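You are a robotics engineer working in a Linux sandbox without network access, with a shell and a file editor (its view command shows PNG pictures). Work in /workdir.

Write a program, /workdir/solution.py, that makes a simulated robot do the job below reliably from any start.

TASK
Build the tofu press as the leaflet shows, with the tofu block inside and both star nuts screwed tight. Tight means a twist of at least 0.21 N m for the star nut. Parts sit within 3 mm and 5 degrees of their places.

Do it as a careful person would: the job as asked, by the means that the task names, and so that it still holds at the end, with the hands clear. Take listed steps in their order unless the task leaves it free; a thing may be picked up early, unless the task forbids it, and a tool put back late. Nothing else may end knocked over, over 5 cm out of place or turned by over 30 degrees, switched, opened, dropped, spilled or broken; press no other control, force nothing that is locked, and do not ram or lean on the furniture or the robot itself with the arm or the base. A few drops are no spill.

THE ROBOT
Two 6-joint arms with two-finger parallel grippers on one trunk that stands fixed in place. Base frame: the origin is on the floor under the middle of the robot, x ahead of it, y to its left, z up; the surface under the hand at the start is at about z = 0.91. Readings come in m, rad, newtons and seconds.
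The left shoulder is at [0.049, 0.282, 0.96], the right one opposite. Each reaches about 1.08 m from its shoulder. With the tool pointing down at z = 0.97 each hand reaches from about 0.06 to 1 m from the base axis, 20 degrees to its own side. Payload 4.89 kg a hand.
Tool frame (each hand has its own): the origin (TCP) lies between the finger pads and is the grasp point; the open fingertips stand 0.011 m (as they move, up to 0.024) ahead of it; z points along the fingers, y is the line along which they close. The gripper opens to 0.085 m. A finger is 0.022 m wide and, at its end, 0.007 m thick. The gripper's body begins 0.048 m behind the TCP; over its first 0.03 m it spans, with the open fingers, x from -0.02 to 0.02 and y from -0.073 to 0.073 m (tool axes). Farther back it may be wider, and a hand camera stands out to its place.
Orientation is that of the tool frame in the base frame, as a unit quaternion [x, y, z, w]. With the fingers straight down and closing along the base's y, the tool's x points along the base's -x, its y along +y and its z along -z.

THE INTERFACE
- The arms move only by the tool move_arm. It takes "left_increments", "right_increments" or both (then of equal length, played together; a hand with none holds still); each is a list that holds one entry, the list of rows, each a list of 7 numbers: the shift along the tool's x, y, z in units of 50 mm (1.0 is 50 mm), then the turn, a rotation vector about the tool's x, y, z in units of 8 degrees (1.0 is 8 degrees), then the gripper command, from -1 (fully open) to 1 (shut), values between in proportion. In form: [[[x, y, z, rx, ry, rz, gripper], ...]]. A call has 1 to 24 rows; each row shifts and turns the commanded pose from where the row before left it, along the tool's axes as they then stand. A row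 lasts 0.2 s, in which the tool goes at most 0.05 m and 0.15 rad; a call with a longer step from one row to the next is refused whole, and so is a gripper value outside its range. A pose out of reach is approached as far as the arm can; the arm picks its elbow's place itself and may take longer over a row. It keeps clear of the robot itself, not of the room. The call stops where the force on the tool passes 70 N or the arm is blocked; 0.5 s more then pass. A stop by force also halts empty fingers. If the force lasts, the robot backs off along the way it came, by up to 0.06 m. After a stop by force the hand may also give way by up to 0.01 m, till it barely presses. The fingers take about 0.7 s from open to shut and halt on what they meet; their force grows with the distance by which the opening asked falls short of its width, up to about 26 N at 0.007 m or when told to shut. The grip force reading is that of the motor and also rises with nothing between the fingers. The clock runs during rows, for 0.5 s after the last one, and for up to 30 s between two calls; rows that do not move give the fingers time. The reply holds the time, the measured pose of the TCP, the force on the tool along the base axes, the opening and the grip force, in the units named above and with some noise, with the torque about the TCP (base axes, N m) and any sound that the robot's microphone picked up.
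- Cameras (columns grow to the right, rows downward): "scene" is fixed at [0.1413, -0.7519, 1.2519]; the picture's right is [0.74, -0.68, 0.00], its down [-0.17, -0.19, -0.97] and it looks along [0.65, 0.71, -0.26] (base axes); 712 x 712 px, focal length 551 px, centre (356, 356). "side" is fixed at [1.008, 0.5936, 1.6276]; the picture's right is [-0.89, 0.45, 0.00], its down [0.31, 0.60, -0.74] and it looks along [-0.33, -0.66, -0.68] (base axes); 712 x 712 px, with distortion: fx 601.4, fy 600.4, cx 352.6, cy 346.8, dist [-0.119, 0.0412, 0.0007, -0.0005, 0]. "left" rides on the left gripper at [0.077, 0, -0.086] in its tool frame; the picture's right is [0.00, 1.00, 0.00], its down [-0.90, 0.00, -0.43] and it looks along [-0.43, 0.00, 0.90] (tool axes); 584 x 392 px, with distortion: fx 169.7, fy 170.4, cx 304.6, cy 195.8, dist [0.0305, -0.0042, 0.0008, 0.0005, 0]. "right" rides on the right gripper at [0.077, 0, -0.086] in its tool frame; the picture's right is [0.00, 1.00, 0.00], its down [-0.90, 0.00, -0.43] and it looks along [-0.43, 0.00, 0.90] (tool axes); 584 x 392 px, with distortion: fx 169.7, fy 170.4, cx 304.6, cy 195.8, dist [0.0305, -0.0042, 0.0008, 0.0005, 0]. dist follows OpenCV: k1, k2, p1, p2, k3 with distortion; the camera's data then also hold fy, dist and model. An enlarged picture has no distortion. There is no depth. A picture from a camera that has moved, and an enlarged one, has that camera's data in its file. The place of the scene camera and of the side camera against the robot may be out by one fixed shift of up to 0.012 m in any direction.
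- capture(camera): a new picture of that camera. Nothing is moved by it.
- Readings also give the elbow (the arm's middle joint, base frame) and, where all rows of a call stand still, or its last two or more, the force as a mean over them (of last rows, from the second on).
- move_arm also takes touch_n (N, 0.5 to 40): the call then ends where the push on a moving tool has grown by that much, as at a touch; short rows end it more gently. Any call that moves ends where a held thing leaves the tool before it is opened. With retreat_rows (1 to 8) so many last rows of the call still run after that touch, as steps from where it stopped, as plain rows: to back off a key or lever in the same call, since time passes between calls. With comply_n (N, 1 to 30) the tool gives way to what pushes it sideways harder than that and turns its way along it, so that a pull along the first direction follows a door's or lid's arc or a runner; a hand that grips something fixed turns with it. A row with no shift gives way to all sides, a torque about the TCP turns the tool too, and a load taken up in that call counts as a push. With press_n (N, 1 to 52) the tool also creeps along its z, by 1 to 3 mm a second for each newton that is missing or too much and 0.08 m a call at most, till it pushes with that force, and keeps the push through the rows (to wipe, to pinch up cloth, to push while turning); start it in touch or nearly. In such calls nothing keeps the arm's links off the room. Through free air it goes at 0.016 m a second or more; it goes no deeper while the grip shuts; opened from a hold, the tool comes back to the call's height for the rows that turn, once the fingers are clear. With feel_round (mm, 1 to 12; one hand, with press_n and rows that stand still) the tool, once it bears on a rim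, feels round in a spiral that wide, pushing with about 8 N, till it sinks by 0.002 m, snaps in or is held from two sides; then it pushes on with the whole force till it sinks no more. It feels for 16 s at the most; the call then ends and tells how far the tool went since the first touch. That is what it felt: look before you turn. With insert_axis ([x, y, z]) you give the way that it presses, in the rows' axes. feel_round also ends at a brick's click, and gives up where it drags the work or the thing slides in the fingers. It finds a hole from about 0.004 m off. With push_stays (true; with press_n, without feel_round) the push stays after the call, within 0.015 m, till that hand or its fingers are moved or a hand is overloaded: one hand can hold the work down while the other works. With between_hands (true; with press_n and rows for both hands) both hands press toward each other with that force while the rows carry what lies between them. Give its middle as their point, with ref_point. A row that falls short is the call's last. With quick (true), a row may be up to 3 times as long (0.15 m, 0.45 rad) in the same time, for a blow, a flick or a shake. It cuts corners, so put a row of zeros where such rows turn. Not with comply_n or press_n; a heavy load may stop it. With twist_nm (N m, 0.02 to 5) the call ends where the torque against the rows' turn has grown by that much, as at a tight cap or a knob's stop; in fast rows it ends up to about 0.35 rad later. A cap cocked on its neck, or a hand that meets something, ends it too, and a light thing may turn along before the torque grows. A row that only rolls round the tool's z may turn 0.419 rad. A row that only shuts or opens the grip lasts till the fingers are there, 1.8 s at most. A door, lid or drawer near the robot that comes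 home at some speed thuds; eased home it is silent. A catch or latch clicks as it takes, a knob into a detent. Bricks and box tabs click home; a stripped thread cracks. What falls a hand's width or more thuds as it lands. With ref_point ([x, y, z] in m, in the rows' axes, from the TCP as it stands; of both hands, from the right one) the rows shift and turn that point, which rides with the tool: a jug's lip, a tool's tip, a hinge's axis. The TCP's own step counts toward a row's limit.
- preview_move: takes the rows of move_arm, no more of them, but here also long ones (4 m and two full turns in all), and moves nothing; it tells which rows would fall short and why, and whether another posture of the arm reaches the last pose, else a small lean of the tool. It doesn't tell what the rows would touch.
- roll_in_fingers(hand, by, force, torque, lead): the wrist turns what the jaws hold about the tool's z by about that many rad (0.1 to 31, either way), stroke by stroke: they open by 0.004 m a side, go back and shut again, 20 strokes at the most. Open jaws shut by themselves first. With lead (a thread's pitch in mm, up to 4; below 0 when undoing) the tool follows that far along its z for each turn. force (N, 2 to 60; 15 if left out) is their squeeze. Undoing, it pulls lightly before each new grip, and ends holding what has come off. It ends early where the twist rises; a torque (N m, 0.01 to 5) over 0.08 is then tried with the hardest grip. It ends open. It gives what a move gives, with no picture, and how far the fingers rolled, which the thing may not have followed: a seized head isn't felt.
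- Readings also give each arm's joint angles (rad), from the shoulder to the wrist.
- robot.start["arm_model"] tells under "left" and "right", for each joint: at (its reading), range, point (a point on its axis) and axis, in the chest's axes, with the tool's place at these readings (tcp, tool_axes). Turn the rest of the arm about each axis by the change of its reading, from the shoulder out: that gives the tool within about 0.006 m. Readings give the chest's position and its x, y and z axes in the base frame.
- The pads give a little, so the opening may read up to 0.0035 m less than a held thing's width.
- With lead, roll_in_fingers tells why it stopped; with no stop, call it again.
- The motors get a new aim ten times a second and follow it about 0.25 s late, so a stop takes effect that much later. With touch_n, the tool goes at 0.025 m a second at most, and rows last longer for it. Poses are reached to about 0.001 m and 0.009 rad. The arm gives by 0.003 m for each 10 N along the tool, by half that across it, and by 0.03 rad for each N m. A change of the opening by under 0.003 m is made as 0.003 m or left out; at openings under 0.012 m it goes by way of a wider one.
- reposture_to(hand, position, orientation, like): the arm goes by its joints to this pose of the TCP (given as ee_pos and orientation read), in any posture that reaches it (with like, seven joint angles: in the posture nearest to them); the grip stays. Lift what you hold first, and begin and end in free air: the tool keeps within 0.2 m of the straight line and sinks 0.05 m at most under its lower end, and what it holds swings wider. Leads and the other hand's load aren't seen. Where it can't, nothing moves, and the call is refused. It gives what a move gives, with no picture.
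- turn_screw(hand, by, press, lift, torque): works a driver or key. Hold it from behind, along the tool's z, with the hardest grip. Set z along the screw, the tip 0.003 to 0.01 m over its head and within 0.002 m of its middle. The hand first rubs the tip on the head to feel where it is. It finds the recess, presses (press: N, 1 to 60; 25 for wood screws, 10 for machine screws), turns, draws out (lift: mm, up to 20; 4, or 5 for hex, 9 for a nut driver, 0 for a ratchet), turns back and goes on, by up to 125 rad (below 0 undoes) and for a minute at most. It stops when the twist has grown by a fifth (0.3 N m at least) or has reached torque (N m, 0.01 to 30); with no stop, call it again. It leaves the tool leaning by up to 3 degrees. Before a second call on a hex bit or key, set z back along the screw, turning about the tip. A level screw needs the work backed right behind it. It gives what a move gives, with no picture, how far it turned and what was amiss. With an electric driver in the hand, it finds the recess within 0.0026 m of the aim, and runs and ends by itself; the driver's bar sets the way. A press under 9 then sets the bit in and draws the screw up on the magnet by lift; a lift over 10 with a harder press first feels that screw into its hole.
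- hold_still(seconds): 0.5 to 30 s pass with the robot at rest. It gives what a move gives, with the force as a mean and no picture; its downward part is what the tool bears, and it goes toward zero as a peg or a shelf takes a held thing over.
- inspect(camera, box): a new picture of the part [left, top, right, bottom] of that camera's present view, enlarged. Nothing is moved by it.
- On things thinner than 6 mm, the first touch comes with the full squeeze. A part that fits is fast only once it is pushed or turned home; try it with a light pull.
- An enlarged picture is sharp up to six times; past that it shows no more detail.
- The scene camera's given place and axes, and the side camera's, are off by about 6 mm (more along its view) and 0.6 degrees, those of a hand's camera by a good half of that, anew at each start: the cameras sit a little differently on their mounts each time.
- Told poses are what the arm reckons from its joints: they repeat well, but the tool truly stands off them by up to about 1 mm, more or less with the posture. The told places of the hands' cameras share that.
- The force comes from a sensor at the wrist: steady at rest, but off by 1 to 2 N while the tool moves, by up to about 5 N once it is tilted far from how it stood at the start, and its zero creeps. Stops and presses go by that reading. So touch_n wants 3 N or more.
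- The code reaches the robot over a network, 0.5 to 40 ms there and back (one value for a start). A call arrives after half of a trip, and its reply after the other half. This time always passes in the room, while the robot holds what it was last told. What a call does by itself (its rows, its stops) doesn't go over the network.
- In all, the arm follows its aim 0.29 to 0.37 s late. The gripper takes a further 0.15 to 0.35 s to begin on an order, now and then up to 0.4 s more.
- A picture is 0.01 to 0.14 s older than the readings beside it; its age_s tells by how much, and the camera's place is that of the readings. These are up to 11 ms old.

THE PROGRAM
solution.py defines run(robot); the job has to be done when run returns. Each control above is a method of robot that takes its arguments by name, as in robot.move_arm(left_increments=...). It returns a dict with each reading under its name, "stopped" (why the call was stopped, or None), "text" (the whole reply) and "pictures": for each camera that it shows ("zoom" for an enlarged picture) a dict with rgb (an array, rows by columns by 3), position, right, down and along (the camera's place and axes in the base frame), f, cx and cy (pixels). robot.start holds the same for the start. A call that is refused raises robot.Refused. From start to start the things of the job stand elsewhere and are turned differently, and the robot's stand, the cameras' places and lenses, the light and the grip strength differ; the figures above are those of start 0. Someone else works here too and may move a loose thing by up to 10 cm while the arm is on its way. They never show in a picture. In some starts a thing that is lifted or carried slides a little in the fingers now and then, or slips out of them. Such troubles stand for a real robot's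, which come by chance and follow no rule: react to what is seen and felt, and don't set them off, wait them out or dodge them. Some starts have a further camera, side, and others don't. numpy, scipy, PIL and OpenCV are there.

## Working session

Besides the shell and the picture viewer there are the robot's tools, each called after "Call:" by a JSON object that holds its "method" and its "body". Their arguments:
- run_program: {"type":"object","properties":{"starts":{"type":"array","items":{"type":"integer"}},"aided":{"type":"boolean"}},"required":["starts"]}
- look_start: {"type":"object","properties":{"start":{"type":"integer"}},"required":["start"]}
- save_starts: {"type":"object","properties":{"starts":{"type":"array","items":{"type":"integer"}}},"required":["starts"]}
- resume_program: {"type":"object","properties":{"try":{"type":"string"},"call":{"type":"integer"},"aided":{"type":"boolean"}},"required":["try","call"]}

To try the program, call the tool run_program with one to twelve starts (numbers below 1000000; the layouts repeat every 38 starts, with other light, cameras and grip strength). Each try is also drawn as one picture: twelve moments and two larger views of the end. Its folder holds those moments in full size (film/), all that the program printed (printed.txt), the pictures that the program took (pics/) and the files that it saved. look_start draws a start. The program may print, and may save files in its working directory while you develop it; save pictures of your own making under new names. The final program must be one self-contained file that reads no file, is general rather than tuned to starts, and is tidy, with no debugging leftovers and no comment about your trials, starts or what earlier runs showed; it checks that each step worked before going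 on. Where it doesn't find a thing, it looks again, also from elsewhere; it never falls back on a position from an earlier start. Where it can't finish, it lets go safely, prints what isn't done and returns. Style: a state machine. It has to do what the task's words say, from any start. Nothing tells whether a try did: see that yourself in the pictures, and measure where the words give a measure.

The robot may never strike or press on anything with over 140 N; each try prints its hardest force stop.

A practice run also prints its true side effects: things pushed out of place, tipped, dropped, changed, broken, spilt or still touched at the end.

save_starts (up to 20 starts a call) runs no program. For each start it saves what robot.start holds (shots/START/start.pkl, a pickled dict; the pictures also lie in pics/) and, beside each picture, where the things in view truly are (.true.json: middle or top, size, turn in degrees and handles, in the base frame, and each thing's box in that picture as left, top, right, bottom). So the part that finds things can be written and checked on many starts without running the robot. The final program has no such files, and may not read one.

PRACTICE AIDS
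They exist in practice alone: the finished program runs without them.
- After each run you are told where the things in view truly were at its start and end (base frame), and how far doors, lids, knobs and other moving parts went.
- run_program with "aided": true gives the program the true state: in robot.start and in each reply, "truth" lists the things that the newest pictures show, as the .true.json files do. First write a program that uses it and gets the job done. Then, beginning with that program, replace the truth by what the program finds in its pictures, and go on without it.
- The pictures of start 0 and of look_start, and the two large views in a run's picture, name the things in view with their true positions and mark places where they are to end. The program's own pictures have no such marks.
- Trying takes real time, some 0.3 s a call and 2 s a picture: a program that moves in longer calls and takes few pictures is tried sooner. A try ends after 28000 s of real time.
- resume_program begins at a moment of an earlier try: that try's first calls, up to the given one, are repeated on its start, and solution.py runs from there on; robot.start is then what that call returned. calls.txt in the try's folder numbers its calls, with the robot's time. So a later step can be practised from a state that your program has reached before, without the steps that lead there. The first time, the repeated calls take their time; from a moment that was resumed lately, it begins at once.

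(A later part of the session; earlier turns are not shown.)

```bash
cd /workdir; cat src/d_arm.py src/e_scene.py
```

```text
from b_parts import *  # build:drop


# ---------------------------------------------------------------------------
# The arms
# ---------------------------------------------------------------------------

OPENING = 85 * MM
ROW_TIME = 0.2
ROW_SHIFT = 50 * MM
ROW_TURN = 8 * DEG
MAX_ROWS = 24
FAST, CARRY, SLOW, CREEP = 0.22, 0.14, 0.025, 0.008
TOUCH = 5
DEADBAND = np.r_[[0.7 * MM] * 3, [0.4 * DEG] * 3]
HEADROOM = COUNTER + 0.16
TRANSIT = HEADROOM + 0.06


class Trouble(Exception):
    """A step did not come out as it should; perhaps a thing is not where it was."""

    def __init__(self, message, thing=None):
        super().__init__(message)
        self.thing = thing


def downward(azimuth, tilt=0.0):
    """A tool pointing down with its x along the azimuth, the fingers leaning that way by the tilt."""
    return turn(z=azimuth) @ turn(x=math.pi) @ turn(y=tilt)


def fingertip(gap):
    """How far the fingertips stand ahead of the TCP at this opening."""
    return math.sqrt(0.0575 ** 2 - (gap / 2 - 0.0057) ** 2) - 0.033


@functools.lru_cache(maxsize=256)
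def hand_shape(gap):
    """The bulk of the fingers, their links, the palm and the cameras in the tool frame."""
    shape = Shape()
    h, tip = gap / 2 / MM, fingertip(gap) / MM
    heel, knuckle = (h + 7, tip - 44), (h + 25, tip - 50.5)
    elbow = np.array([55, -63]) + gap / OPENING * np.array([7, -24])
    links = [((h + 8, tip - 15), (h + 14, tip - 46), 13.5), ((12.7, -77), heel, 19.5),
             (knuckle, elbow, 13.5), (elbow, (30.6, -83), 13.5)]
    for side in (turn(), turn(z=math.pi)):
        shape.bulk((-11, 11), (h, h + 7.5), (tip - 38, tip), side)
        for start, end, depth in links:
            y, z = np.subtract(end, start)
            frame = side @ shift(0, start[0] * MM, start[1] * MM) @ turn(x=math.atan2(z, y))
            shape.bulk((-depth, depth), (-5, math.hypot(y, z) + 5), (-6.5, 6.5), frame)
    shape.bulk((-30, 30), (-42.5, 42.5), (-100, -65)).bulk((30, 40), (-20, 20), (-100, -65))
    shape.bulk((-40, 40), (-42.5, 42.5), (-260, -100))
    return shape.bulk((-60, -35), (-22, 22), (-110, -70)).bulk((35, 100), (-22, 22), (-115, -72))


def angle_about(axis, a, b):
    return math.atan2(np.cross(a, b) @ axis, a @ b - (a @ axis) * (b @ axis))


class Kinematics:
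    """Closed-form joint angles of one arm, in the posture that it starts in."""

    def __init__(self, model, chest):
        used = [0, 1, 3, 4, 5, 6]
        self.start = np.array(model["at"])[used]
        self.range = np.array(model["range"])[used]
        self.point = np.array(model["point"])[used] + chest
        self.axis = unit(np.array(model["axis"])[used])
        self.tool = np.array(model["tool_axes"]).T
        self.hand = (model["tcp"] + chest - self.point[4]) @ self.tool[:, 2]
        self.offset = (self.point[4] - self.point[0]) @ self.axis[1]
        self.link = (self.point[5] - self.point[4]) @ self.axis[4]
        self.upper, self.fore = (v - self.axis[1] * (v @ self.axis[1])
                                 for v in np.diff(self.point[1:4], axis=0))
        self.branch = np.sign(np.cross(self.tool[:, 2], self.axis[1]) @ self.axis[4])

    def _wrist(self, T):
        wrist = T[:3, 3] - self.hand * T[:3, 2] - self.point[0]
        swing = math.atan2(wrist[1], wrist[0]) - math.asin(np.clip(self.offset / norm(wrist[:2]), -1, 1))
        normal = np.array([-math.sin(swing), math.cos(swing), 0.0])
        fifth = self.branch * unit(np.cross(T[:3, 2], normal))
        wrist = wrist - self.link * fifth
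        return wrist - normal * (wrist @ normal), normal, fifth

    def slack(self, T):
        """How much farther the arm could stretch at this pose; below zero it is out of reach."""
        return norm(self.upper) + norm(self.fore) - norm(self._wrist(T)[0])

    def _elbow(self, wrist, normal):
        a, b = norm(self.upper), norm(self.fore)
        d = min(norm(wrist), a + b)
        rise = math.acos(np.clip((a * a + d * d - b * b) / (2 * a * d), -1, 1))
        return a * Rotation.from_rotvec(-rise * normal).apply(unit(wrist))

    def links(self, T):
        """The boxes of the upper arm, the forearm and the wrist with the tool at this pose."""
        wrist, normal, fifth = self._wrist(T)
        elbow, aside = self._elbow(wrist, normal), self.offset * normal
        boxes = []
        for a, b in ((aside, elbow + aside), (elbow, wrist), (wrist + aside, wrist + aside + self.link * fifth)):
            axes = np.stack([unit(b - a), normal, np.cross(unit(b - a), normal)], 1)
            boxes.append((pose(self.point[0] + (a + b) / 2, axes), np.array([norm(b - a) / 2, 0, 0]) + 55 * MM))
        return boxes

    def joints(self, T):
        wrist, normal, fifth = self._wrist(T)
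        upper = self._elbow(wrist, normal)
        pairs = [(self.axis[1], normal), (self.upper, upper), (self.fore, wrist - upper),
                 (self.axis[4], fifth), (self.tool[:, 2], T[:3, 2]), (self.tool[:, 0], T[:3, 0])]
        R, change = np.eye(3), []
        for axis, (was, wanted) in zip(self.axis, pairs):
            change.append(angle_about(R @ axis, R @ was, wanted))
            R = R @ turn(*axis * change[-1])[:3, :3]
        middle = self.range.mean(1)
        return middle + wrap(self.start + change - middle)

    def allows(self, T, slack=8 * MM):
        q = self.joints(T)
        room = np.minimum(q - self.range[:, 0], self.range[:, 1] - q)
        return self.slack(T) > slack and room.min() > 0.1 and abs(math.sin(q[4])) > 0.3

    def roll(self, T):
        """The last joint's angle, counted about the tool's z."""
        return self.joints(T)[5] * np.sign(self.axis[5] @ self.tool[:, 2])


class Arm:
    """Moves one arm along straight lines and keeps its latest readings."""

    def __init__(self, robot, side):
        self.robot, self.side = robot, side
        self.reading = robot.start
        self.kinematics = Kinematics(robot.start["arm_model"][side], np.array(robot.start["chest position"]))
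        self.shoulder = self.kinematics.point[0]
        self.aim = self.pose
        self.opening = self.widest = OPENING

    def read(self, name):
        return np.array(self.reading[f"{self.side}_{name}"])

    @property
    def pose(self):
        return pose(self.read("ee_pos"), Rotation.from_quat(self.read("orientation")).as_matrix())

    @property
    def gap(self):
        return float(self.read("finger_gap"))

    @property
    def boxes(self):
        return hand_shape(self.gap).boxes_at(self.pose) + self.kinematics.links(self.pose)

    def within_reach(self, T, slack=10 * MM):
        """The pose, drawn toward the shoulder as far as the arm needs."""
        for _ in range(3):
            lack = max(0.0, slack - self.kinematics.slack(T))
            T = shift(*unit((self.shoulder - T[:3, 3])[:2]) * lack * 1.05) @ T
        return T

    def path(self, start, goal, speed, spin=0.68):
        """Poses one row apart on the way to the goal; the wrist rolls the way that its joint allows."""
        kinematics = self.kinematics
        line = goal[:3, 3] - start[:3, 3]
        axis = np.cross(start[:3, 2], goal[:3, 2])
        lean = unit(axis) * math.atan2(norm(axis), start[:3, 2] @ goal[:3, 2])

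        def leaning(s):
            return pose(start[:3, 3] + s * line, turn(*s * lean)[:3, :3] @ start[:3, :3])

        rolls = np.unwrap([kinematics.roll(leaning(s)) for s in np.linspace(0, 1, 5)])
        roll = heading(inv(leaning(1.0)) @ goal)
        roll += 2 * math.pi * round((kinematics.roll(goal) - rolls[-1] - roll) / (2 * math.pi))
        count = math.ceil(max(norm(line) / speed, math.hypot(norm(lean), roll) / spin) / ROW_TIME - 1e-6)
        pace = np.r_[0.4, np.ones(count), 0.4] if count > 1 else np.ones(1)
        poses = [leaning(s) @ turn(z=s * roll) for s in np.cumsum(pace) / pace.sum()]
        least = min(kinematics.slack(start), kinematics.slack(goal), 10 * MM)
        return [self.within_reach(T, least) for T in poses[:-1]] + [goal]

    def play(self, poses, **options):
        """Send the poses as rows. Tells why the arm stopped early, if it did."""
        grip = 1 - 2 * self.opening / OPENING
        for k in range(0, len(poses), MAX_ROWS):
            rows, aim = [], self.aim
            for T in poses[k:k + MAX_ROWS]:
                step, aim = untwist(inv(aim) @ T), T
                rows.append([*(step[:3] / ROW_SHIFT).tolist(), *(step[3:] / ROW_TURN).tolist(), grip])
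            self.reading = self.robot.move_arm(**{f"{self.side}_increments": [rows]}, **options)
            error = untwist(inv(aim) @ self.pose)
            astray = norm(error[:3]) > 10 * MM or norm(error[3:]) > 4 * DEG
            stopped = self.reading["stopped"] or ("the arm fell short" if astray else None)
            slack = 0.0 if stopped or "press_n" in options else np.clip(0.7 * error, -DEADBAND, DEADBAND)
            self.aim = aim @ twist(error - slack)
            if stopped:
                return stopped
        return None

    def move(self, *goals, speed=FAST, spin=0.68):
        """Go through the goals in turn; anything that stops the arm is a trouble."""
        legs = zip((self.aim,) + goals, goals)
        stopped = self.play([T for start, goal in legs for T in self.path(start, goal, speed, spin)])
        if stopped:
            raise Trouble(stopped)

    def feel(self, goal, speed, force=TOUCH):
        """Go toward the goal till something is touched. Tells whether the arm was stopped."""
        return bool(self.play(self.path(self.aim, goal, speed, 0.15), touch_n=force))

    def lift(self, height, speed=FAST):
        if height > 0:
            self.move(self.within_reach(shift(z=height) @ self.aim, 3 * MM), speed=speed)

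    def back(self, distance):
        self.move(self.within_reach(self.aim @ shift(z=-distance), 3 * MM), speed=2 * SLOW)

    def travel(self, goal, level, speed=FAST):
        """Go up to the level, across, and down to the goal."""
        over = [self.within_reach(shift(z=max(0.0, level - T[2, 3])) @ T) for T in (self.aim, goal)]
        step = untwist(inv(self.aim) @ goal)
        near = norm((goal - self.aim)[:2, 3]) < 20 * MM and norm(step[3:]) < 15 * DEG
        self.move(*([] if near else over), goal, speed=speed)

    def settle(self, goal, points, tolerance):
        """Bring points that ride with the tool to where the goal puts them, as seen from above.

        The arm rounds off steps under a millimetre, so each try steps aside and comes back in one longer step.
        """
        wanted = apply(goal, points)
        for attempt in range(8):
            miss = np.linalg.norm((wanted - apply(self.pose, points))[:, :2], axis=1).max()
            if miss < tolerance * (1 + attempt / 8):
                return
            way = 0.3 + 1.7 * attempt
            aside = shift(5 * MM * math.cos(way), 5 * MM * math.sin(way), 3 * MM) @ turn(z=2 * DEG)
            stopped = self.play([about(wanted.mean(0), aside) @ goal, goal])
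            if stopped:
                raise Trouble(stopped)

    def grip(self, opening):
        self.opening = float(np.clip(opening, 0.0, OPENING))
        self.play([self.aim])

    def release(self, by):
        """Open the fingers by so much, or as far as they have room."""
        self.grip(min(self.gap + by, self.widest))

    def call(self, control, **arguments):
        """Run one of the robot's own routines with this hand. Tells why it stopped early, if it did."""
        self.reading = getattr(self.robot, control)(hand=self.side, **arguments)
        self.aim, self.opening = self.pose, self.gap
        return self.reading["stopped"]
from c_xsearch import *  # build:drop
from d_arm import *  # build:drop


# ---------------------------------------------------------------------------
# What is known of the things on the counter
# ---------------------------------------------------------------------------

class Part:
    """A thing that rests on the counter or rides on a carrier: the base, the rack or an arm.

    Its home is where it was first seen. One that has fallen keeps the views that tell how it lies.
    """

    def __init__(self, kind, T, carrier=None):
        self.kind = kind
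        self.put(T, carrier)
        self.origin = (carrier, self.local)

    def put(self, T, carrier, views=()):
        self.carrier, self.views = carrier, list(views)
        self.local = inv(carrier.pose) @ T if carrier else T

    @property
    def pose(self):
        return self.carrier.pose @ self.local if self.carrier else self.local

    @property
    def home(self):
        carrier, local = self.origin
        return carrier.pose @ local if carrier else local

    @property
    def points(self):
        return apply(self.pose, self.kind.shape.point)


def on_counter(T):
    return shift(*T[:2, 3], COUNTER) @ turn(z=heading(T))


def racked_boards():
    """The boards that a full rack holds, with their poses in it."""
    return [(kind, shift(0, y * MM, RACK_FLOOR * MM)) for kind in (LONG, SHORT) for y in RACK_SLOTS[kind.name]]


def loaded(kind, riders):
    shape = Shape().join(kind.shape, np.eye(4))
    for rider, local in riders:
        shape.join(rider.shape, local)
    return shape


class Scene:
    """All parts that have been found, and the ways to find them in a view."""

    def __init__(self):
        self.parts = []

    def first(self, kind):
        return next((part for part in self.parts if part.kind is kind), None)

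    def missing(self, kinds):
        return [kind for kind in kinds if sum(part.kind is kind for part in self.parts) < max(1, len(kind.seats))]

    def riders(self, carrier, kind=None):
        return [part for part in self.parts if part.carrier is carrier and kind in (None, part.kind)]

    def loose(self, kind):
        return [part for part in self.parts
                if part.kind is kind and (part.carrier is None or part.carrier is self.first(RACK))]

    def shape(self, part):
        return loaded(part.kind, [(rider.kind, rider.local) for rider in self.riders(part)])

    def others(self, part):
        return [other for other in self.parts if part is None or part not in (other, other.carrier)]

    def boxes(self, without=None):
        return [box for part in self.others(without) for box in part.kind.shape.boxes_at(part.pose)]

    def points(self, without=None):
        return np.vstack([part.points for part in self.others(without)] or [np.zeros((0, 3))])

    def measure(self, views, part, reach, sigma=FLAT, **options):
        """Fit a part and its riders to the views, starting from where it is believed to be."""
        return fit(views, self.shape(part), part.pose, self.boxes(part), reach, sigma, **options)

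    def scan(self, view, kinds):
        """Look all over the view for these kinds, and move or add the parts that it shows."""
        sightings = []
        for kind in kinds:
            known = self.first(kind) if kind in (BASE, RACK) else None
            shape = self.shape(known) if known else loaded(kind, racked_boards() if kind is RACK else [])
            rest = shift(z=COUNTER + (DISH_FLOOR * MM if kind is TOFU else 0))
            reach = 6 * MM if kind.seats else 12 * MM
            for guess in candidates(view, shape, rest, kind.colours, 2 * math.pi if known else kind.period, 4):
                ways = [guess, guess @ turn(z=math.pi)] if known or kind is RACK else [guess]
                result = max((fit([view], shape, T, reach=reach) for T in ways
                              if not known or T[:3, 0] @ known.pose[:3, 0] >= 0), key=lambda result: result.support)
                if (result.support > kind.proof and result.firm > 0.7 * kind.proof and result.seen > 0.6
                        and view.tint(shape, result.pose, [], kind.colours) > 0.3):
                    sightings.append((result.support, kind, result.pose))
        fresh = []
        for _, kind, T in sorted(sightings, key=lambda sighting: -sighting[0]):
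            stale = [part for part in self.loose(kind) if part not in fresh]
            taken = [box for part in self.parts if part not in stale and part.carrier not in stale
                     for box in part.kind.shape.boxes_at(part.pose)]
            if clearance(lattice(kind.shape.boxes_at(T), (-0.8, -0.4, 0, 0.4, 0.8)), taken) < -MM:
                continue
            nearest = min(stale, key=lambda part: norm((part.pose - T)[:2, 3]), default=None)
            room = self.missing([kind])
            moved = nearest and norm((nearest.pose - T)[:2, 3]) > 25 * MM
            if nearest and not (room and moved):
                nearest.origin = (None, T) if moved else nearest.origin
                nearest.put(T, None)
                fresh.append(nearest)
            elif room:
                fresh.append(self.add(kind, T))
        return fresh

    def add(self, kind, T):
        part = Part(kind, T)
        self.parts.append(part)
        if kind is RACK:
            self.parts += [Part(board, T @ local, part) for board, local in racked_boards()]
        if kind is TOFU:
            self.parts.append(Part(DISH, on_counter(T)))
        return part


# ---------------------------------------------------------------------------
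# The cameras
# ---------------------------------------------------------------------------

def told_pose(picture):
    axes = np.stack([picture["right"], picture["down"], picture["along"]], 1)
    return pose(picture["position"], Rotation.from_matrix(axes).as_matrix())


class Camera:
    def __init__(self, robot, name):
        picture = robot.start["pictures"][name]
        self.robot, self.name, self.told = robot, name, told_pose(picture)
        self.f, self.centre = picture["f"], np.array([picture["cx"], picture["cy"]])
        self.size = np.array(np.shape(picture["rgb"])[1::-1])

    def zoom(self, T, points, margin):
        """An enlarged picture that frames the points, the camera standing at this pose."""
        local = apply(inv(T), points)
        pixels = (local[:, :2] / np.maximum(local[:, 2:], 20 * MM) * self.f + self.centre).clip(0, self.size)
        half = np.minimum(np.maximum(np.ptp(pixels, axis=0) / 2 + margin, self.size / 12 + 1), self.size / 2)
        middle = ((pixels.min(0) + pixels.max(0)) / 2).clip(half, self.size - half)
        box = np.r_[middle - half, middle + half].astype(int).tolist()
        return self.robot.inspect(camera=self.name, box=box)["pictures"]["zoom"]


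class FixedCamera(Camera):
    """The scene camera. It is brought into line with a thing that a hand's camera has placed."""

    ERROR = np.r_[[12 * MM] * 3, [0.7 * DEG] * 3]

    def __init__(self, robot):
        super().__init__(robot, "scene")
        self.pose, self.aligned = self.told, False

    def look(self, points, blinds):
        return View(self.zoom(self.pose, points, 8 if self.aligned else 25), self.pose, blinds)

    def align(self, view, shape, T, boxes):
        """Move the view's camera so that it shows the shape at this pose. Tells whether that worked."""
        pivot = pose(30 * MM * UP, (inv(T) @ view.camera)[:3, :3])
        stages = [(3 * MM, self.ERROR / 6)] if self.aligned else [(25 * MM, self.ERROR), (3 * MM, self.ERROR)]
        for reach, sigma in stages:
            result = fit([view], shape, T, boxes, reach, sigma, pivot)
            view.camera = T @ inv(result.pose) @ view.camera
        self.aligned = result.support > 0.5 and result.seen > 0.3
        self.pose = view.camera if self.aligned else self.told
        return self.aligned


class HandCamera(Camera):
    """A hand's camera and what has been learnt of how it truly sits on its mount."""

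    MOUNT_ERROR = np.r_[[3 * MM] * 3, [0.4 * DEG] * 3]
    ARM_ERROR = np.r_[[0.3 * MM] * 3, [0.05 * DEG] * 3]

    def __init__(self, arm):
        super().__init__(arm.robot, arm.side)
        self.arm, self.calibrated = arm, False
        self.nominal = self.mount = inv(arm.pose) @ self.told

    def look(self, points, margin=8):
        """An enlarged view of those of the points that the hand does not hide."""
        camera = self.arm.pose @ self.mount
        shown = ~hidden(points, camera[:3, 3], self.arm.boxes)
        picture = self.zoom(camera, points[shown] if shown.any() else points, margin)
        camera = told_pose(picture) @ inv(self.nominal) @ self.mount
        return View(picture, camera, self.arm.boxes)

    def vantage(self, target, distance, azimuth):
        """A tool pose in reach from which the camera looks at the target, as steeply as it can."""
        outward = unit((target - self.arm.shoulder) * [1, 1, 0])
        for lean in np.arange(0, 46, 7.5) * DEG:
            T = turn(*np.cross(outward, UP) * lean) @ downward(azimuth)
            T[:3, 3] = target - T[:3, :3] @ (self.mount[:3, 3] + distance * UP)
            T[2, 3] = max(T[2, 3], TRANSIT)
            if self.arm.kinematics.allows(T, 15 * MM):
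                return T
        return None

    def calibrate(self, views, shape, T, boxes):
        """Learn the mount from views of one resting thing. Tells that thing's pose."""
        tools = [view.camera @ inv(self.mount) for view in views]
        for reach in (22 * MM, 12 * MM, 6 * MM, 2 * MM, 1 * MM):
            sightings = []
            for view, tool in zip(views, tools):
                view.camera = tool @ self.mount
                result = fit([view], shape, T, boxes, reach, LOOSE)
                if result.support > 0.35:
                    spread = np.linalg.inv(result.information + np.diag(LOOSE ** -2)) + np.diag(self.ARM_ERROR ** 2)
                    sightings.append((tool, inv(view.camera) @ result.pose, np.linalg.cholesky(np.linalg.inv(spread))))
            if len(sightings) < 2:
                raise Trouble(f"the {self.arm.side} camera could not be calibrated")

            def solution(p, start=T):
                return self.nominal @ twist(p[:6] * self.MOUNT_ERROR), start @ shift(*p[6:8]) @ turn(z=p[8])

            def residuals(p):
                mount, T = solution(p)
                return np.concatenate([p[:6]] + [untwist(inv(T) @ tool @ mount @ seen) @ root
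                                                 for tool, seen, root in sightings])

            self.mount, T = solution(least_squares(residuals, np.zeros(9), x_scale="jac", loss="soft_l1").x)
        if any(fit([view], shape, T, boxes, MM, FLAT / 200).firm < 0.35 for view in views):
            raise Trouble("the views of the base do not agree")
        self.calibrated = True
        return T
```

```bash
cd /workdir; cat src/f_plan.py
```

```text
from e_scene import *  # build:drop


# ---------------------------------------------------------------------------
# Choosing how to take hold
# ---------------------------------------------------------------------------

HOVER = 3.5 * MM
OPEN_BY, RELEASE_BY = 12 * MM, 6 * MM
STAND_OFF = 30 * MM
STEEPEST = 56 * DEG
HANDS_APART = 3 * MM

Hold = collections.namedtuple("Hold", "cost arm tool width opening")
Plan = collections.namedtuple("Plan", "cost arm tool width opening seat")
Pull = collections.namedtuple("Pull", "cost thing handle hold step angle")
Drag = collections.namedtuple("Drag", "cost arm tool step")
Rescue = collections.namedtuple("Rescue", "cost first second meeting")


def holds(kind, arms):
    """The ways to hold a kind of part: the tool's pose in the part's frame, at a cost."""
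    grip = kind.grip
    for arm, spin, offset, tilt in itertools.product(arms, kind.turns, grip.offsets, grip.tilts):
        tool = (spin @ shift(offset * MM, 0, grip.height * MM) @ downward(0, tilt * DEG)
                @ shift(z=-fingertip(grip.width * MM)))
        cost = grip.offsets.index(offset) + grip.tilts.index(tilt) + 3 * arms.index(arm)
        yield Hold(cost, arm, tool, grip.width * MM, grip.width * MM + OPEN_BY)


def pinches(kind, arms):
    """All ways to get a kind of part between the pads, from any side."""
    middle = shift(*kind.middle)
    plain = [Faces(middle @ spin, kind.grip.width) for spin in kind.turns[:len(kind.turns) // 2]]
    plain.append(Faces(middle @ turn(x=math.pi / 2), kind.size[2] / MM))
    for faces, angle in itertools.product(plain + kind.faces, range(0, 360, 15)):
        frame, width, room = faces.frame @ turn(y=angle * DEG), faces.width * MM, min(faces.room * MM, OPEN_BY)
        x, y, z = apply(inv(frame), kind.shape.point).T
        for offset in np.array([0, -15, 15, -30, 30, -42, 42]) * MM:
            pads = [z[(np.abs(x - offset) < 7 * MM) & (np.abs(y - side * width / 2) < 1.1 * MM)] for side in (-1, 1)]
            for depth, cost in ((14, 0), (8.5, 1), (6, 3)) if min(map(len, pads)) else ():
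                tool = frame @ shift(offset, 0, max(map(min, pads)) + depth * MM - fingertip(width))
                cost += abs(offset) / (15 * MM) + (OPEN_BY - room) / (1.5 * MM)
                if clearance(kind.shape.point, hand_shape(width + 3 * MM).boxes_at(tool)) > 0.6 * MM:
                    for arm, spin in itertools.product(arms, (turn(), turn(z=math.pi))):
                        yield Hold(cost, arm, tool @ spin, width, width + room)


def backed(kind, hold, margin):
    """The tool's pose in the part's frame, drawn back from a hold till the fingertips are clear by the margin."""
    x, _, z = apply(inv(hold.tool), kind.shape.point).T
    return hold.tool @ shift(z=z[np.abs(x) < 15 * MM].min() - fingertip(hold.width) - margin)


def lean(T):
    """How far a tool is from pointing straight down."""
    return math.acos(np.clip(-T[2, 2], -1, 1))


def first_lift(kind):
    """How far a part has to go straight up to come free."""
    return kind.size[2] + 6 * MM if kind in (LONG, SHORT) else 20 * MM


def lowest_carry(kind):
    """How far down on the base the fingers can take a part: those that it fills the mould with stay outside."""
    seat = kind.seats[0][2, 3]
    return max(seat, (WALL_TOP + 2 - kind.grip.height) * MM) if kind in (GRID, TOFU) else seat


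def at_seat(kind, plan, base):
    """The tool's pose at which a plan lets go of the part."""
    return base @ shift(z=lowest_carry(kind) - plan.seat[2, 3]) @ plan.seat @ plan.tool


def cheapest(options):
    return sorted((option for option in options if option.cost < math.inf), key=lambda option: option.cost)


def dearer(option, cost):
    return option._replace(cost=option.cost + cost)


def slid(pull, share=1.0):
    """The move that a thing has made after this share of a pull."""
    return about(pull.thing.pose[:3, 3], shift(*pull.step * share) @ turn(z=pull.angle * share))


class Planner:
    """Picks an arm and a hold that reach and keep the hand clear, both where a part is and where it goes."""

    def __init__(self, scene, arms):
        self.scene, self.shoulders = scene, np.array([arm.shoulder for arm in arms])
        self.kit = self.fore = None
        self.random, self.whim = np.random.default_rng(0), 0

    def note_kit(self):
        """Nothing unknown stands between the robot and the parts that were seen."""
        points = np.vstack([part.points for part in self.scene.parts if part.kind is not SCALE])
        self.kit, self.fore = hull(points), hull(np.vstack([points, self.shoulders]))

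    def reach_cost(self, arm, T, lift):
        slack = min(arm.kinematics.slack(T), arm.kinematics.slack(shift(z=lift) @ T))
        return max(0.0, 30 * MM - slack) / (8 * MM) if slack > 6 * MM else math.inf

    def room_cost(self, arm, T, gap, points):
        """The cost of the hand standing at a pose, from what it comes near."""
        if not arm.kinematics.allows(T, 0):
            return math.inf
        boxes = hand_shape(gap).boxes_at(T)
        corners = lattice(boxes)
        room = clearance(points[np.linalg.norm(points - T[:3, 3], axis=1) < 0.2], boxes)
        if room < 0 or corners[:, 2].min() < COUNTER + MM:
            return math.inf
        beyond = outside(self.fore, corners[corners[:, 2] < TRANSIT])
        return max(0.0, 5 * MM - room) / MM + max(0.0, beyond - 25 * MM) / (5 * MM) + self.whim * self.random.random()

    def seat_cost(self, kind, plan, base, points):
        return self.room_cost(plan.arm, at_seat(kind, plan, base), plan.width + RELEASE_BY, points)

    def placings(self, part, seats, arms, base):
        """The plans whose arm reaches the seat with the base at this pose, the cheapest first."""
        kind, plans = part.kind, []
        for hold, (rank, seat) in itertools.product(holds(kind, arms), enumerate(seats)):
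            for plan in (Plan(*hold, seat @ spin) for spin in kind.turns):
                lift = kind.entry + 2 * HOVER - lowest_carry(kind)
                plans.append(dearer(plan, 3 * rank + self.reach_cost(plan.arm, at_seat(kind, plan, base), lift)))
        return cheapest(plans)

    def plan(self, part, seats, arms, moved=None, move=np.eye(4)):
        """The best plan for a part, or None. The rack or the base may be thought of as moved."""
        base = self.scene.first(BASE)
        place = (move if moved is base else np.eye(4)) @ base.pose
        start = (move if moved and moved is part.carrier else np.eye(4)) @ part.pose
        points = np.vstack([apply(move, other.points) if moved and moved in (other, other.carrier) else other.points
                            for other in self.scene.others(part)])
        plans = [dearer(plan, self.reach_cost(plan.arm, start @ plan.tool, first_lift(part.kind)))
                 for plan in self.placings(part, seats, arms, place) if lean(start @ plan.tool) < STEEPEST]
        best = Plan(math.inf, *[None] * 5)
        for plan in cheapest(plans):
            if plan.cost >= best.cost:
                break
            cost = plan.cost + self.seat_cost(part.kind, plan, place, points)
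            if cost < best.cost:
                rolls = [plan.arm.kinematics.roll(T) for T in (start @ plan.tool, at_seat(part.kind, plan, place))]
                cost += self.room_cost(plan.arm, start @ plan.tool, plan.opening, points) + np.ptp(rolls) / 3
            if cost < best.cost:
                best = plan._replace(cost=cost)
        return best if best.arm else None

    def pull(self, part, seats, arms):
        """The least slide of the rack or the base that gives a plan for the part, or None."""
        things = [self.scene.first(BASE)] + ([part.carrier] if part.carrier else [])
        pulls = []
        for thing in things:
            toward = self.shoulders.mean(0) - thing.pose[:3, 3]
            angles = (0, -12, 12, -24, 24) if thing.kind is RACK else (0,)
            for swing, length, angle in itertools.product(range(-60, 61, 20), (15, 25, 35, 44), angles):
                step = turn(z=swing * DEG)[:3, :3] @ unit(toward * [1, 1, 0]) * length * MM
                pulls.append(Pull((length + abs(angle)) / 6, thing, None, None, step, angle * DEG))
        best = Pull(math.inf, *[None] * 5)
        for pull in cheapest(pulls):
            if pull.cost >= best.cost:
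                break
            if not self.can_slide(pull):
                continue
            plan = self.plan(part, seats, arms, pull.thing, slid(pull))
            if plan and pull.cost + plan.cost < best.cost:
                handle, hold = self.handle(pull, arms)
                if handle:
                    best = pull._replace(cost=pull.cost + plan.cost, handle=handle, hold=hold)
        return best if best.thing else None

    def can_slide(self, pull):
        """Whether a slide stays near the thing's first place, off the other parts and within the kit."""
        thing = pull.thing
        total = slid(pull) @ thing.pose
        if norm((total - thing.home)[:2, 3]) > 45 * MM or abs(heading(inv(thing.home) @ total)) > 25 * DEG:
            return False
        outline = [(thing.pose, thing.kind.size / 2)]
        points = self.scene.points(thing) * [1, 1, 0] + COUNTER * UP
        least = min(clearance(points, outline), 3 * MM)
        return (all(clearance(apply(inv(slid(pull, share)), points), outline) >= least for share in (0.3, 0.6, 1))
                and outside(self.fore, apply(slid(pull), lattice(outline))) < 8 * MM)

    def handle(self, pull, arms):
        """The part by which a thing is best slid, and the hold on it."""
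        thing = pull.thing
        handles = self.scene.riders(thing, BAR) or [thing] if thing.kind is BASE else self.scene.riders(thing)
        best = (math.inf, None, None)
        for handle in handles:
            points = np.vstack([part.points for part in self.scene.parts if part is not handle])
            for hold in holds(handle.kind, arms):
                T = handle.pose @ hold.tool
                cost = (hold.cost + norm((T - thing.pose)[:2, 3]) / (20 * MM)
                        + self.reach_cost(hold.arm, T, 40 * MM) + self.reach_cost(hold.arm, slid(pull) @ T, 40 * MM))
                if cost < best[0] and abs(hold.arm.kinematics.roll(T)) + abs(pull.angle) < 2.85:
                    cost += self.room_cost(hold.arm, T, hold.opening, points)
                    best = (cost, handle, hold) if cost < best[0] else best
        return best[1:]

    def setting(self, part, hold):
        """The cost of setting a held part down upright at its home, and the tool's pose for it."""
        points = self.scene.points(part)
        options = [(math.inf, None)]
        if clearance(points, part.kind.shape.boxes_at(shift(z=2 * MM) @ part.home)) > -MM:
            for T in (part.home @ spin @ hold.tool for spin in part.kind.turns):
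                if lean(T) < STEEPEST:
                    cost = lean(T) / (12 * DEG) + self.reach_cost(hold.arm, T, 30 * MM)
                    options.append((cost + self.room_cost(hold.arm, T, hold.width + RELEASE_BY, points), T))
        return min(options, key=lambda option: option[0])

    def pickings(self, part, arms):
        """The pinches that get at a part as it lies, the cheapest first."""
        kind, options = part.kind, []
        points, relief = self.scene.points(part), Relief(self.scene.boxes(part))
        for hold in pinches(kind, arms):
            T, gap = part.pose @ hold.tool, hold.opening
            cost = lean(T) / (12 * DEG) + self.reach_cost(hold.arm, T, 25 * MM) if lean(T) < STEEPEST else math.inf
            if cost < math.inf and relief.gap(lattice(hand_shape(gap).boxes_at(T), (-1, 0, 1))) > 1.2 * MM:
                cost += self.room_cost(hold.arm, T, gap, points)
                cost += self.room_cost(hold.arm, part.pose @ backed(kind, hold, STAND_OFF), gap, points) / 4
                options.append(dearer(hold, cost))
        return cheapest(options)

    def rescue(self, part, seats, arms):
        """How to right a part that lies wrong: by setting it down upright, or by handing it to the other hand."""
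        kind, points, base = part.kind, self.scene.points(part), self.scene.first(BASE).pose
        firsts = self.pickings(part, arms)
        if kind in (LONG, SHORT):
            options = []
            seconds = [dearer(plan, self.seat_cost(kind, plan, base, points))
                       for plan in self.placings(part, seats, arms, base)]
        else:
            options = [Rescue(hold.cost + self.setting(part, hold)[0], hold, None, None) for hold in firsts]
            seconds = [dearer(hold, 8 + self.setting(part, hold)[0]) for hold in holds(kind, arms)]
        best = min(options + [Rescue(math.inf, None, None, None)], key=lambda option: option.cost)
        pairs = [Rescue(first.cost + second.cost + 30 * max(0.0, -first.tool[:3, 2] @ second.tool[:3, 2]) ** 3,
                        first, second, None)
                 for first, second in itertools.product(firsts, seconds) if first.arm is not second.arm]
        for pair in cheapest(pairs)[:6000]:
            if pair.cost >= best.cost - 1:
                break
            pair = dearer(pair, self.crowding(kind, pair.first, pair.second))
            if pair.cost < best.cost - 1:
                best = min([best] + self.meetings(pair), key=lambda option: option.cost)
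        return best if best.cost < math.inf else None

    @staticmethod
    def crowding(kind, first, second):
        """The cost of two hands holding one part, from how near they come to each other."""
        giver = hand_shape((first.width + first.opening) / 2).boxes_at(first.tool)
        room = math.inf
        for gap, tool in ((second.width, second.tool), (second.opening, backed(kind, second, 0))):
            taker = hand_shape(gap).boxes_at(tool)
            for a, b in ((giver, taker), (taker, giver)):
                room = min(room, clearance(lattice(a, (-1, 0, 1)), b))
                if room < HANDS_APART:
                    return math.inf
        return max(0.0, 15 * MM - room) / (2 * MM)

    def meetings(self, pair):
        """The rescue with the best pose of the part for its hand-over, over the middle of the kit; or nothing."""
        giver, taker = pair.first, pair.second
        across = unit(giver.tool[:3, 2] - taker.tool[:3, 2])
        down = giver.tool[:3, 2] + taker.tool[:3, 2] + 0.01 * taker.tool[:3, 0]
        down = unit(down - across * (down @ across))
        frame = pose((giver.tool + taker.tool)[:3, 3] / 2, np.stack([across, np.cross(down, across), down], 1))
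        middle = np.mean([self.scene.first(kind).home[:3, 3] for kind in (BASE, TOFU, LID)], 0)
        way = math.atan2(*(taker.arm.shoulder - giver.arm.shoulder)[1::-1])
        for swing, roll in sorted(itertools.product((0, 20, -20, 40, -40), (0, 20, -20, 45, -45)), key=norm):
            T = shift(*middle[:2], TRANSIT + 20 * MM) @ downward(way + swing * DEG) @ turn(x=roll * DEG) @ inv(frame)
            stances = [(hold.arm.kinematics, T @ hold.tool) for hold in (giver, taker)]
            if all(joints.allows(tool, 40 * MM) and abs(joints.roll(tool)) < 2.8 for joints, tool in stances):
                return [pair._replace(cost=pair.cost + norm((swing, roll)) / 20, meeting=T)]
        return []

    def drag(self, part, arms):
        """Where to press on a part that the fingers can't get at, and the slide that gives it most room; or None."""
        points, boxes = self.scene.points(part), part.kind.shape.boxes_at(part.pose)
        middle, outline = apply(part.pose, part.kind.middle), part.points[::4]
        beside = points[points[:, 2] > outline[:, 2].min() + 3 * MM]
        tree, relief = cKDTree(beside[:, :2]), Relief(self.scene.boxes(part))
        jam = min(relief.gap(outline), 0) - 2 * MM
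        slides = []
        for way, length in itertools.product(np.c_[circle(1, 16), np.zeros(16)], np.arange(0, 91, 15) * MM):
            step = way * length
            if (all(relief.gap(outline + share * step) > jam for share in (0.25, 0.5, 0.75, 1))
                    and outside(self.kit, [middle + step]) <= max(outside(self.kit, [middle]), 5 * MM)):
                room = min(tree.query(outline[:, :2] + step[:2])[0].min(), 25 * MM)
                slides.append(Drag((length / 8 - room) / MM + 3 * self.whim * self.random.random(), None, None, step))
        top = middle - Relief(boxes).gap(middle[None]) * UP
        for slide in cheapest(slides)[:12]:
            options = []
            for arm, azimuth, tilt in itertools.product(arms, range(0, 360, 30), (0, 20, 35)):
                T = shift(*top) @ downward(azimuth * DEG, tilt * DEG) @ shift(z=-fingertip(0))
                cost = sum(self.reach_cost(arm, U, 30 * MM) + self.room_cost(arm, U, 0, beside[beside[:, 2] > top[2]])
                           for U in (T, shift(*slide.step) @ T))
                options.append(Drag(cost + tilt / 10, arm, T, slide.step))
            if cheapest(options):
                return cheapest(options)[0]
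        return None
```

```bash
cd /workdir; sed -n 1,300p src/g_job.py
```

```text
from f_plan import *  # build:drop


# ---------------------------------------------------------------------------
# The job, as a state machine
# ---------------------------------------------------------------------------

State = enum.Enum("State", "SURVEY PLAN PULL FETCH CARRY INSERT ENGAGE SCREW TIGHTEN CHECK "
                           "RECOVER FIND DRAG RESCUE HAND_OVER SET_DOWN GIVE_UP FINISH DONE")

LOOKOUTS = [(0.8, 0.1), (0.43, -0.17), (0.6, 0.0), (0.9, 0.25), (0.4, 0.1), (0.7, -0.25), (0.65, 0.3), (0.35, -0.3)]
ASIDES = [(0.03, 0.0), (-0.1, -0.1), (-0.08, 0.12)]
TRIES, STATES_A_STEP = 9, 90
TIGHT = 0.42
TOFU_SQUEEZE = 5.5 * MM
SURE, LIKELY, STRAY = 0.6, 0.5, 0.14

NEAR = np.array([3 * MM, 3 * MM, 1 * MM, 0.1 * DEG, 0.1 * DEG, 2 * DEG])
GRIPPED = np.array([1.5 * MM, 1 * MM, 1.5 * MM, 0.3 * DEG, 0.4 * DEG, 0.4 * DEG])
SLID = np.array([8 * MM, 1 * MM, 8 * MM, 0.3 * DEG, 6 * DEG, 0.4 * DEG])
SEATED = np.array([1 * MM, 1 * MM, 1 * MM, 0.5 * DEG, 0.5 * DEG, 1 * DEG])
PROBES = [(0, 0), (0, 0), (1, 0), (-1, 0), (0, 1), (0, -1)]


def foot(kind):
    """The two ends of a part's underside."""
    return np.array([[-0.5, 0, 0], [0.5, 0, 0]]) * kind.size


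def refit(views, shape, T, boxes, near, far, margin, **options):
    """Fit a shape as it is expected to stand, unless the views speak for a larger move by the margin."""
    small, large = (fit(views, shape, T, boxes, reach, sigma, axes=UPRIGHT, **options)
                    for reach, sigma in ((MM, near), (10 * MM, far)))
    return large if large.support > small.support + margin else small


class Job:
    def __init__(self, robot):
        self.arms = [Arm(robot, "right"), Arm(robot, "left")]
        self.cameras = {arm: HandCamera(arm) for arm in self.arms}
        self.watcher = FixedCamera(robot)
        self.scene = Scene()
        self.planner = Planner(self.scene, self.arms)
        self.parked, self.built = set(), []
        self.tries = self.visits = self.balks = 0
        self.squash = TOFU_SQUEEZE
        self.part = self.sought = self.hold = None
        self.plan = self.pull = self.rescue = self.drag = None

    arm = property(lambda self: self.arms[0])
    camera = property(lambda self: self.cameras[self.arm])
    base = property(lambda self: self.scene.first(BASE))
    step = property(lambda self: len(self.built))
    kind = property(lambda self: LEAFLET[self.step])

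    def run(self, state):
        while state is not State.DONE:
            self.visits += 1
            if self.tries > TRIES or self.visits > STATES_A_STEP:
                state = State.GIVE_UP
            try:
                state = getattr(self, "on_" + state.name.lower())()
            except (Trouble, self.arm.robot.Refused) as trouble:
                print(f"{state.name.lower()}: {trouble}")
                self.tries, self.sought = self.tries + 1, getattr(trouble, "thing", None) or self.part
                state = State.DONE if state in (State.GIVE_UP, State.FINISH) else State.RECOVER

    # -- Arms and cameras ---------------------------------------------------

    def park(self, arm):
        if arm not in self.parked:
            spot = arm.shoulder + [0.42, math.copysign(0.26, arm.shoulder[1]), 0.32]
            arm.travel(shift(*spot) @ downward(math.pi), TRANSIT)
            self.parked.add(arm)

    def use(self, arm):
        """Work with this arm from now on; the other one stands aside."""
        self.arms.sort(key=lambda other: other is not arm)
        self.park(self.arms[1])
        self.parked.discard(arm)
        if self.base and not self.camera.calibrated:
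            self.calibrate()

    def overlook(self, spot, aside=(0, 0), distance=0.42):
        """A view of the counter round a spot, from high over a place beside it; None if no arm gets there."""
        target = np.array([spot[0], spot[1], COUNTER])
        arms = [arm for arm in self.arms if not self.scene.riders(arm)]
        options = [(arm, self.cameras[arm].vantage(target + [*aside, 0], distance, math.pi)) for arm in arms]
        options = [(arm, T) for arm, T in options if T is not None]
        if not options:
            return None
        arm, T = min(options, key=lambda option: lean(option[1]) + 0.25 * self.arms.index(option[0]))
        self.use(arm)
        arm.opening = arm.widest = OPENING
        arm.travel(T, TRANSIT)
        return self.camera.look(target + np.c_[circle(0.62 * distance), np.zeros(24)])

    def calibrate(self):
        """Look at the base with the wrist turned three ways, to learn how the camera sits."""
        base, views = self.base, []
        target = apply(base.pose, [0, 0, DECK * MM])
        outward = math.atan2(*(target - self.arm.shoulder)[1::-1])
        for turned, aside in ((180, 0), (70, 0.05), (290, -0.05)):
            T = self.camera.vantage(target + base.pose[:3, 0] * aside, 0.27, outward + turned * DEG)
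            if T is not None:
                self.arm.opening = OPENING
                self.arm.travel(T, TRANSIT)
                views.append(self.camera.look(base.points, 15))
        base.put(self.camera.calibrate(views, self.scene.shape(base), base.pose, self.scene.boxes(base)), None)

    def locate(self, view, part, reach):
        """Refresh a resting part's pose from a view. Tells how far it moved."""
        if part.views:
            result = refine(part.views + [view], part.kind, part.pose, self.scene.boxes(part))
            proven = fit([view], part.kind.shape, result.pose, self.scene.boxes(part), MM, SEATED)
        else:
            proven = result = self.scene.measure([view], part, reach)
        if proven.firm < 0.75 * part.kind.proof or proven.seen < 0.15:
            raise Trouble(f"the {part.kind.name} is not where it was", part)
        moved = part.kind.apart(result.pose, part.pose)
        part.put(result.pose, part.carrier, part.views)
        return moved

    # -- Taking and letting go ----------------------------------------------

    def approach(self, part, hold):
        """Bring the open fingers over a part, and follow it to where the camera shows it."""
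        arm = self.arm
        arm.opening = arm.widest = hold.opening
        things = [part.carrier, part] if part.carrier else [part]
        for _ in range(3):
            arm.travel(arm.within_reach(part.pose @ backed(part.kind, hold, STAND_OFF), 6 * MM), TRANSIT)
            view = self.camera.look(np.vstack([thing.points for thing in things]), 20)
            if sum(self.locate(view, thing, reach) for thing, reach in zip(things, (12 * MM, 3 * MM))) < 6 * MM:
                return
        raise Trouble(f"the {part.kind.name} does not keep still", part)

    def seize(self, part, hold):
        """Go in round a part and shut the fingers on it."""
        arm = self.arm
        ready = part.pose @ backed(part.kind, hold, 8 * MM)
        arm.move(ready, speed=CARRY)
        if hold.opening < hold.width + RELEASE_BY:
            arm.settle(ready, np.array([[0, 0, fingertip(hold.width)]]), 0.5 * MM)
        if arm.feel(part.pose @ hold.tool, SLOW):
            self.balks += 1
            raise Trouble(f"the fingers met something on the way to the {part.kind.name}", part)
        if part.kind is TOFU:
            self.squeeze(part, hold)
        else:
            arm.grip(0)
            if abs(arm.gap - hold.width) > 3.5 * MM:
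                raise Trouble(f"the fingers missed the {part.kind.name}", part)

    def squeeze(self, tofu, hold):
        """Measure the tofu, bring the pads up to it, and shut them by just as much as holds it."""
        view, boxes = self.camera.look(tofu.points, 10), self.scene.boxes(tofu)
        across = max(np.arange(46, 54.5, 0.5),
                     key=lambda width: fit([view], tofu_shape(width), tofu.pose, boxes, 2 * MM).support)
        width = hold.width + (across - TOFU.grip.width) * MM
        self.arm.grip(width + 0.8 * MM)
        self.arm.grip(width - self.squash)
        if self.arm.reading["stopped"]:
            raise Trouble("the tofu gave way in the fingers")

    def take(self, hold):
        self.use(hold.arm)
        self.approach(self.part, hold)
        self.seize(self.part, hold)
        self.hold = hold

    def lift_off(self):
        """Lift the seized part free. Soft tofu shows only in a picture whether it has come along."""
        part, rest = self.part, self.part.pose
        part.put(rest, self.arm)
        self.arm.lift(12 * MM, SLOW)
        if part.kind is TOFU and self.reckon([self.camera.look(part.points, 10)]) > 3 * MM:
            part.put(rest, None)
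            self.squash = min(self.squash + 0.3 * MM, TOFU_SQUEEZE + 0.6 * MM)
            raise Trouble("the tofu slides in the fingers")
        self.arm.lift(first_lift(part.kind) - 12 * MM, CARRY)

    def reckon(self, views):
        """Refresh the way that the part sits in the fingers. Tells how far it has slid in them."""
        part, tool = self.part, self.hold.tool
        start = self.arm.pose @ twist(untwist(part.local @ tool) * [1, 0, 1, 0, 1, 0]) @ inv(tool)
        shape = tofu_shape(self.arm.gap / MM - 0.7) if part.kind is TOFU else part.kind.shape
        held = refit(views, shape, start, self.scene.boxes(part), GRIPPED, SLID, 0.06 / len(views), pivot=tool)
        slide = norm((held.pose @ tool - self.arm.pose)[:3, 3])
        if held.support < 0.47 or slide > 22 * MM:
            raise Trouble(f"the {part.kind.name} is not seen in the fingers")
        part.put(held.pose, self.arm)
        return slide

    def still_held(self):
        if self.part.kind is not TOFU:
            return self.arm.gap > self.hold.width - 4 * MM
        try:
            return self.reckon([self.camera.look(self.part.points, 10)]) < 15 * MM
        except Trouble:
            return False

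    def let_go(self, opening, lift):
        self.arm.grip(opening)
        self.arm.lift(lift, 2 * SLOW)

    def put_down(self):
        """Set the held part down at its home or, failing that, on whatever is under it."""
        part, arm = self.part, self.arm
        goal = self.planner.setting(part, self.hold._replace(tool=inv(part.local)))[1]
        if goal is None:
            goal = shift(z=COUNTER - part.points[:, 2].min()) @ arm.aim
        else:
            arm.travel(arm.within_reach(shift(z=first_lift(part.kind)) @ goal, 3 * MM), TRANSIT, CARRY)
            arm.feel(shift(z=5 * MM) @ goal, SLOW, part.kind.push)
        arm.feel(shift(z=-MM) @ goal, CREEP, min(part.kind.push, TOUCH))
        part.put(part.pose, None)
        self.let_go(self.hold.opening, 40 * MM)

    # -- Placing ------------------------------------------------------------

    def free_seats(self):
        """The seats that are left for this kind of part, the farthest first."""
        seats = [seat for seat in self.kind.seats
                 if not any(part.kind is self.kind and norm((part.local - seat)[:2, 3]) < 20 * MM for part in self.built)]
        return sorted(seats, key=lambda seat: -norm((self.base.pose @ seat)[:2, 3]))

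    def on_stud(self):
        """The seats over which the part stands upright, if it is a nut."""
        local = inv(self.base.pose) @ self.part.pose
        return [seat for seat in self.free_seats()
                if self.kind is NUT and local[2, 2] > 0.98 and norm((local - seat)[:3, 3] * [3, 3, 1]) < 12 * MM]

    def watch(self, reach):
        """Look at the press and the part from the hand and from the side, and refresh the press's pose."""
        part, base, scene = self.part, self.base, self.scene
        points = np.vstack([base.points, part.points])
        views = [self.camera.look(points), self.watcher.look(points, self.arm.boxes + self.arms[1].boxes)]
        base.put(on_counter(base.pose), None)
        shape = loaded(BASE, [(other.kind, other.local) for other in self.built])
        boxes = part.kind.shape.boxes_at(part.pose) + [box for other in scene.others(base)
                                                       for box in other.kind.shape.boxes_at(other.pose)]
        press = fit(views[:1], shape, base.pose, boxes, reach, NEAR)
        if press.firm < 0.38:
            raise Trouble("the press is not where it was", base)
        base.put(press.pose, None)
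        return views if self.watcher.align(views[1], shape, base.pose, boxes) else views[:1]

    def observe(self, reach):
        self.reckon(self.watch(reach))

    def tool_for(self, height, offset=(0, 0)):
        """The tool's pose that holds the part over its seat, its underside at this height on the base."""
        seat = self.plan.seat
        return self.base.pose @ shift(z=height - seat[2, 3]) @ seat @ shift(*offset) @ inv(self.part.local)

    def heights(self):
        """How high on the base the two ends of the part's underside are."""
        return apply(inv(self.base.pose) @ self.part.pose, foot(self.kind))[:, 2]

    def line_up(self, offset=(0, 0)):
        """Hover just over the entry, as exactly as the pictures and the arm allow."""
        arm, kind = self.arm, self.kind
        for _ in range(3):
            if self.heights().min() > kind.entry + 5 * HOVER:
                arm.move(self.tool_for(kind.entry + 4 * HOVER), speed=CARRY)
            if arm.feel(self.tool_for(kind.entry + HOVER, offset), SLOW):
                arm.lift(3 * HOVER, SLOW)
            self.observe(3 * MM)
            error = untwist(inv(arm.pose) @ self.tool_for(kind.entry + HOVER, offset))
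            if norm(error[:3]) < 2.5 * MM and norm(error[3:]) < 1 * DEG:
                break
        arm.settle(self.tool_for(kind.entry + HOVER, offset), apply(self.part.local, foot(kind)), kind.play)

    def tick_off(self):
        self.built.append(self.part)
        self.tries = self.visits = self.balks = self.planner.whim = 0
        return State.PLAN

    # -- States of the build ------------------------------------------------

    def on_survey(self):
        for kinds in ([BASE], ON_COUNTER):
            for spot in LOOKOUTS:
                view = self.scene.missing(kinds) and self.overlook(spot, ASIDES[self.tries % 3] if self.tries else (0, 0))
                if view:
                    self.scene.scan(view, self.scene.missing(kinds + [SCALE] * (len(kinds) > 1)))
            if self.scene.missing(kinds):
                raise Trouble("not found: " + ", ".join(kind.name for kind in self.scene.missing(kinds)))
        self.planner.note_kit()
        return State.PLAN

    def on_plan(self):
        """Choose the next part, a fallen one first, and the way to get it to its seat."""
        if self.step == len(LEAFLET):
            return State.FINISH
        parts = [part for part in self.scene.parts if part.kind is self.kind and part not in self.built]
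        for self.part in sorted(parts, key=lambda part: (not part.views, -norm(part.pose[:2, 3]))):
            seats = self.on_stud() or self.free_seats()[:1 if self.kind is NUT else 2]
            self.plan = self.planner.plan(self.part, seats, self.arms)
```

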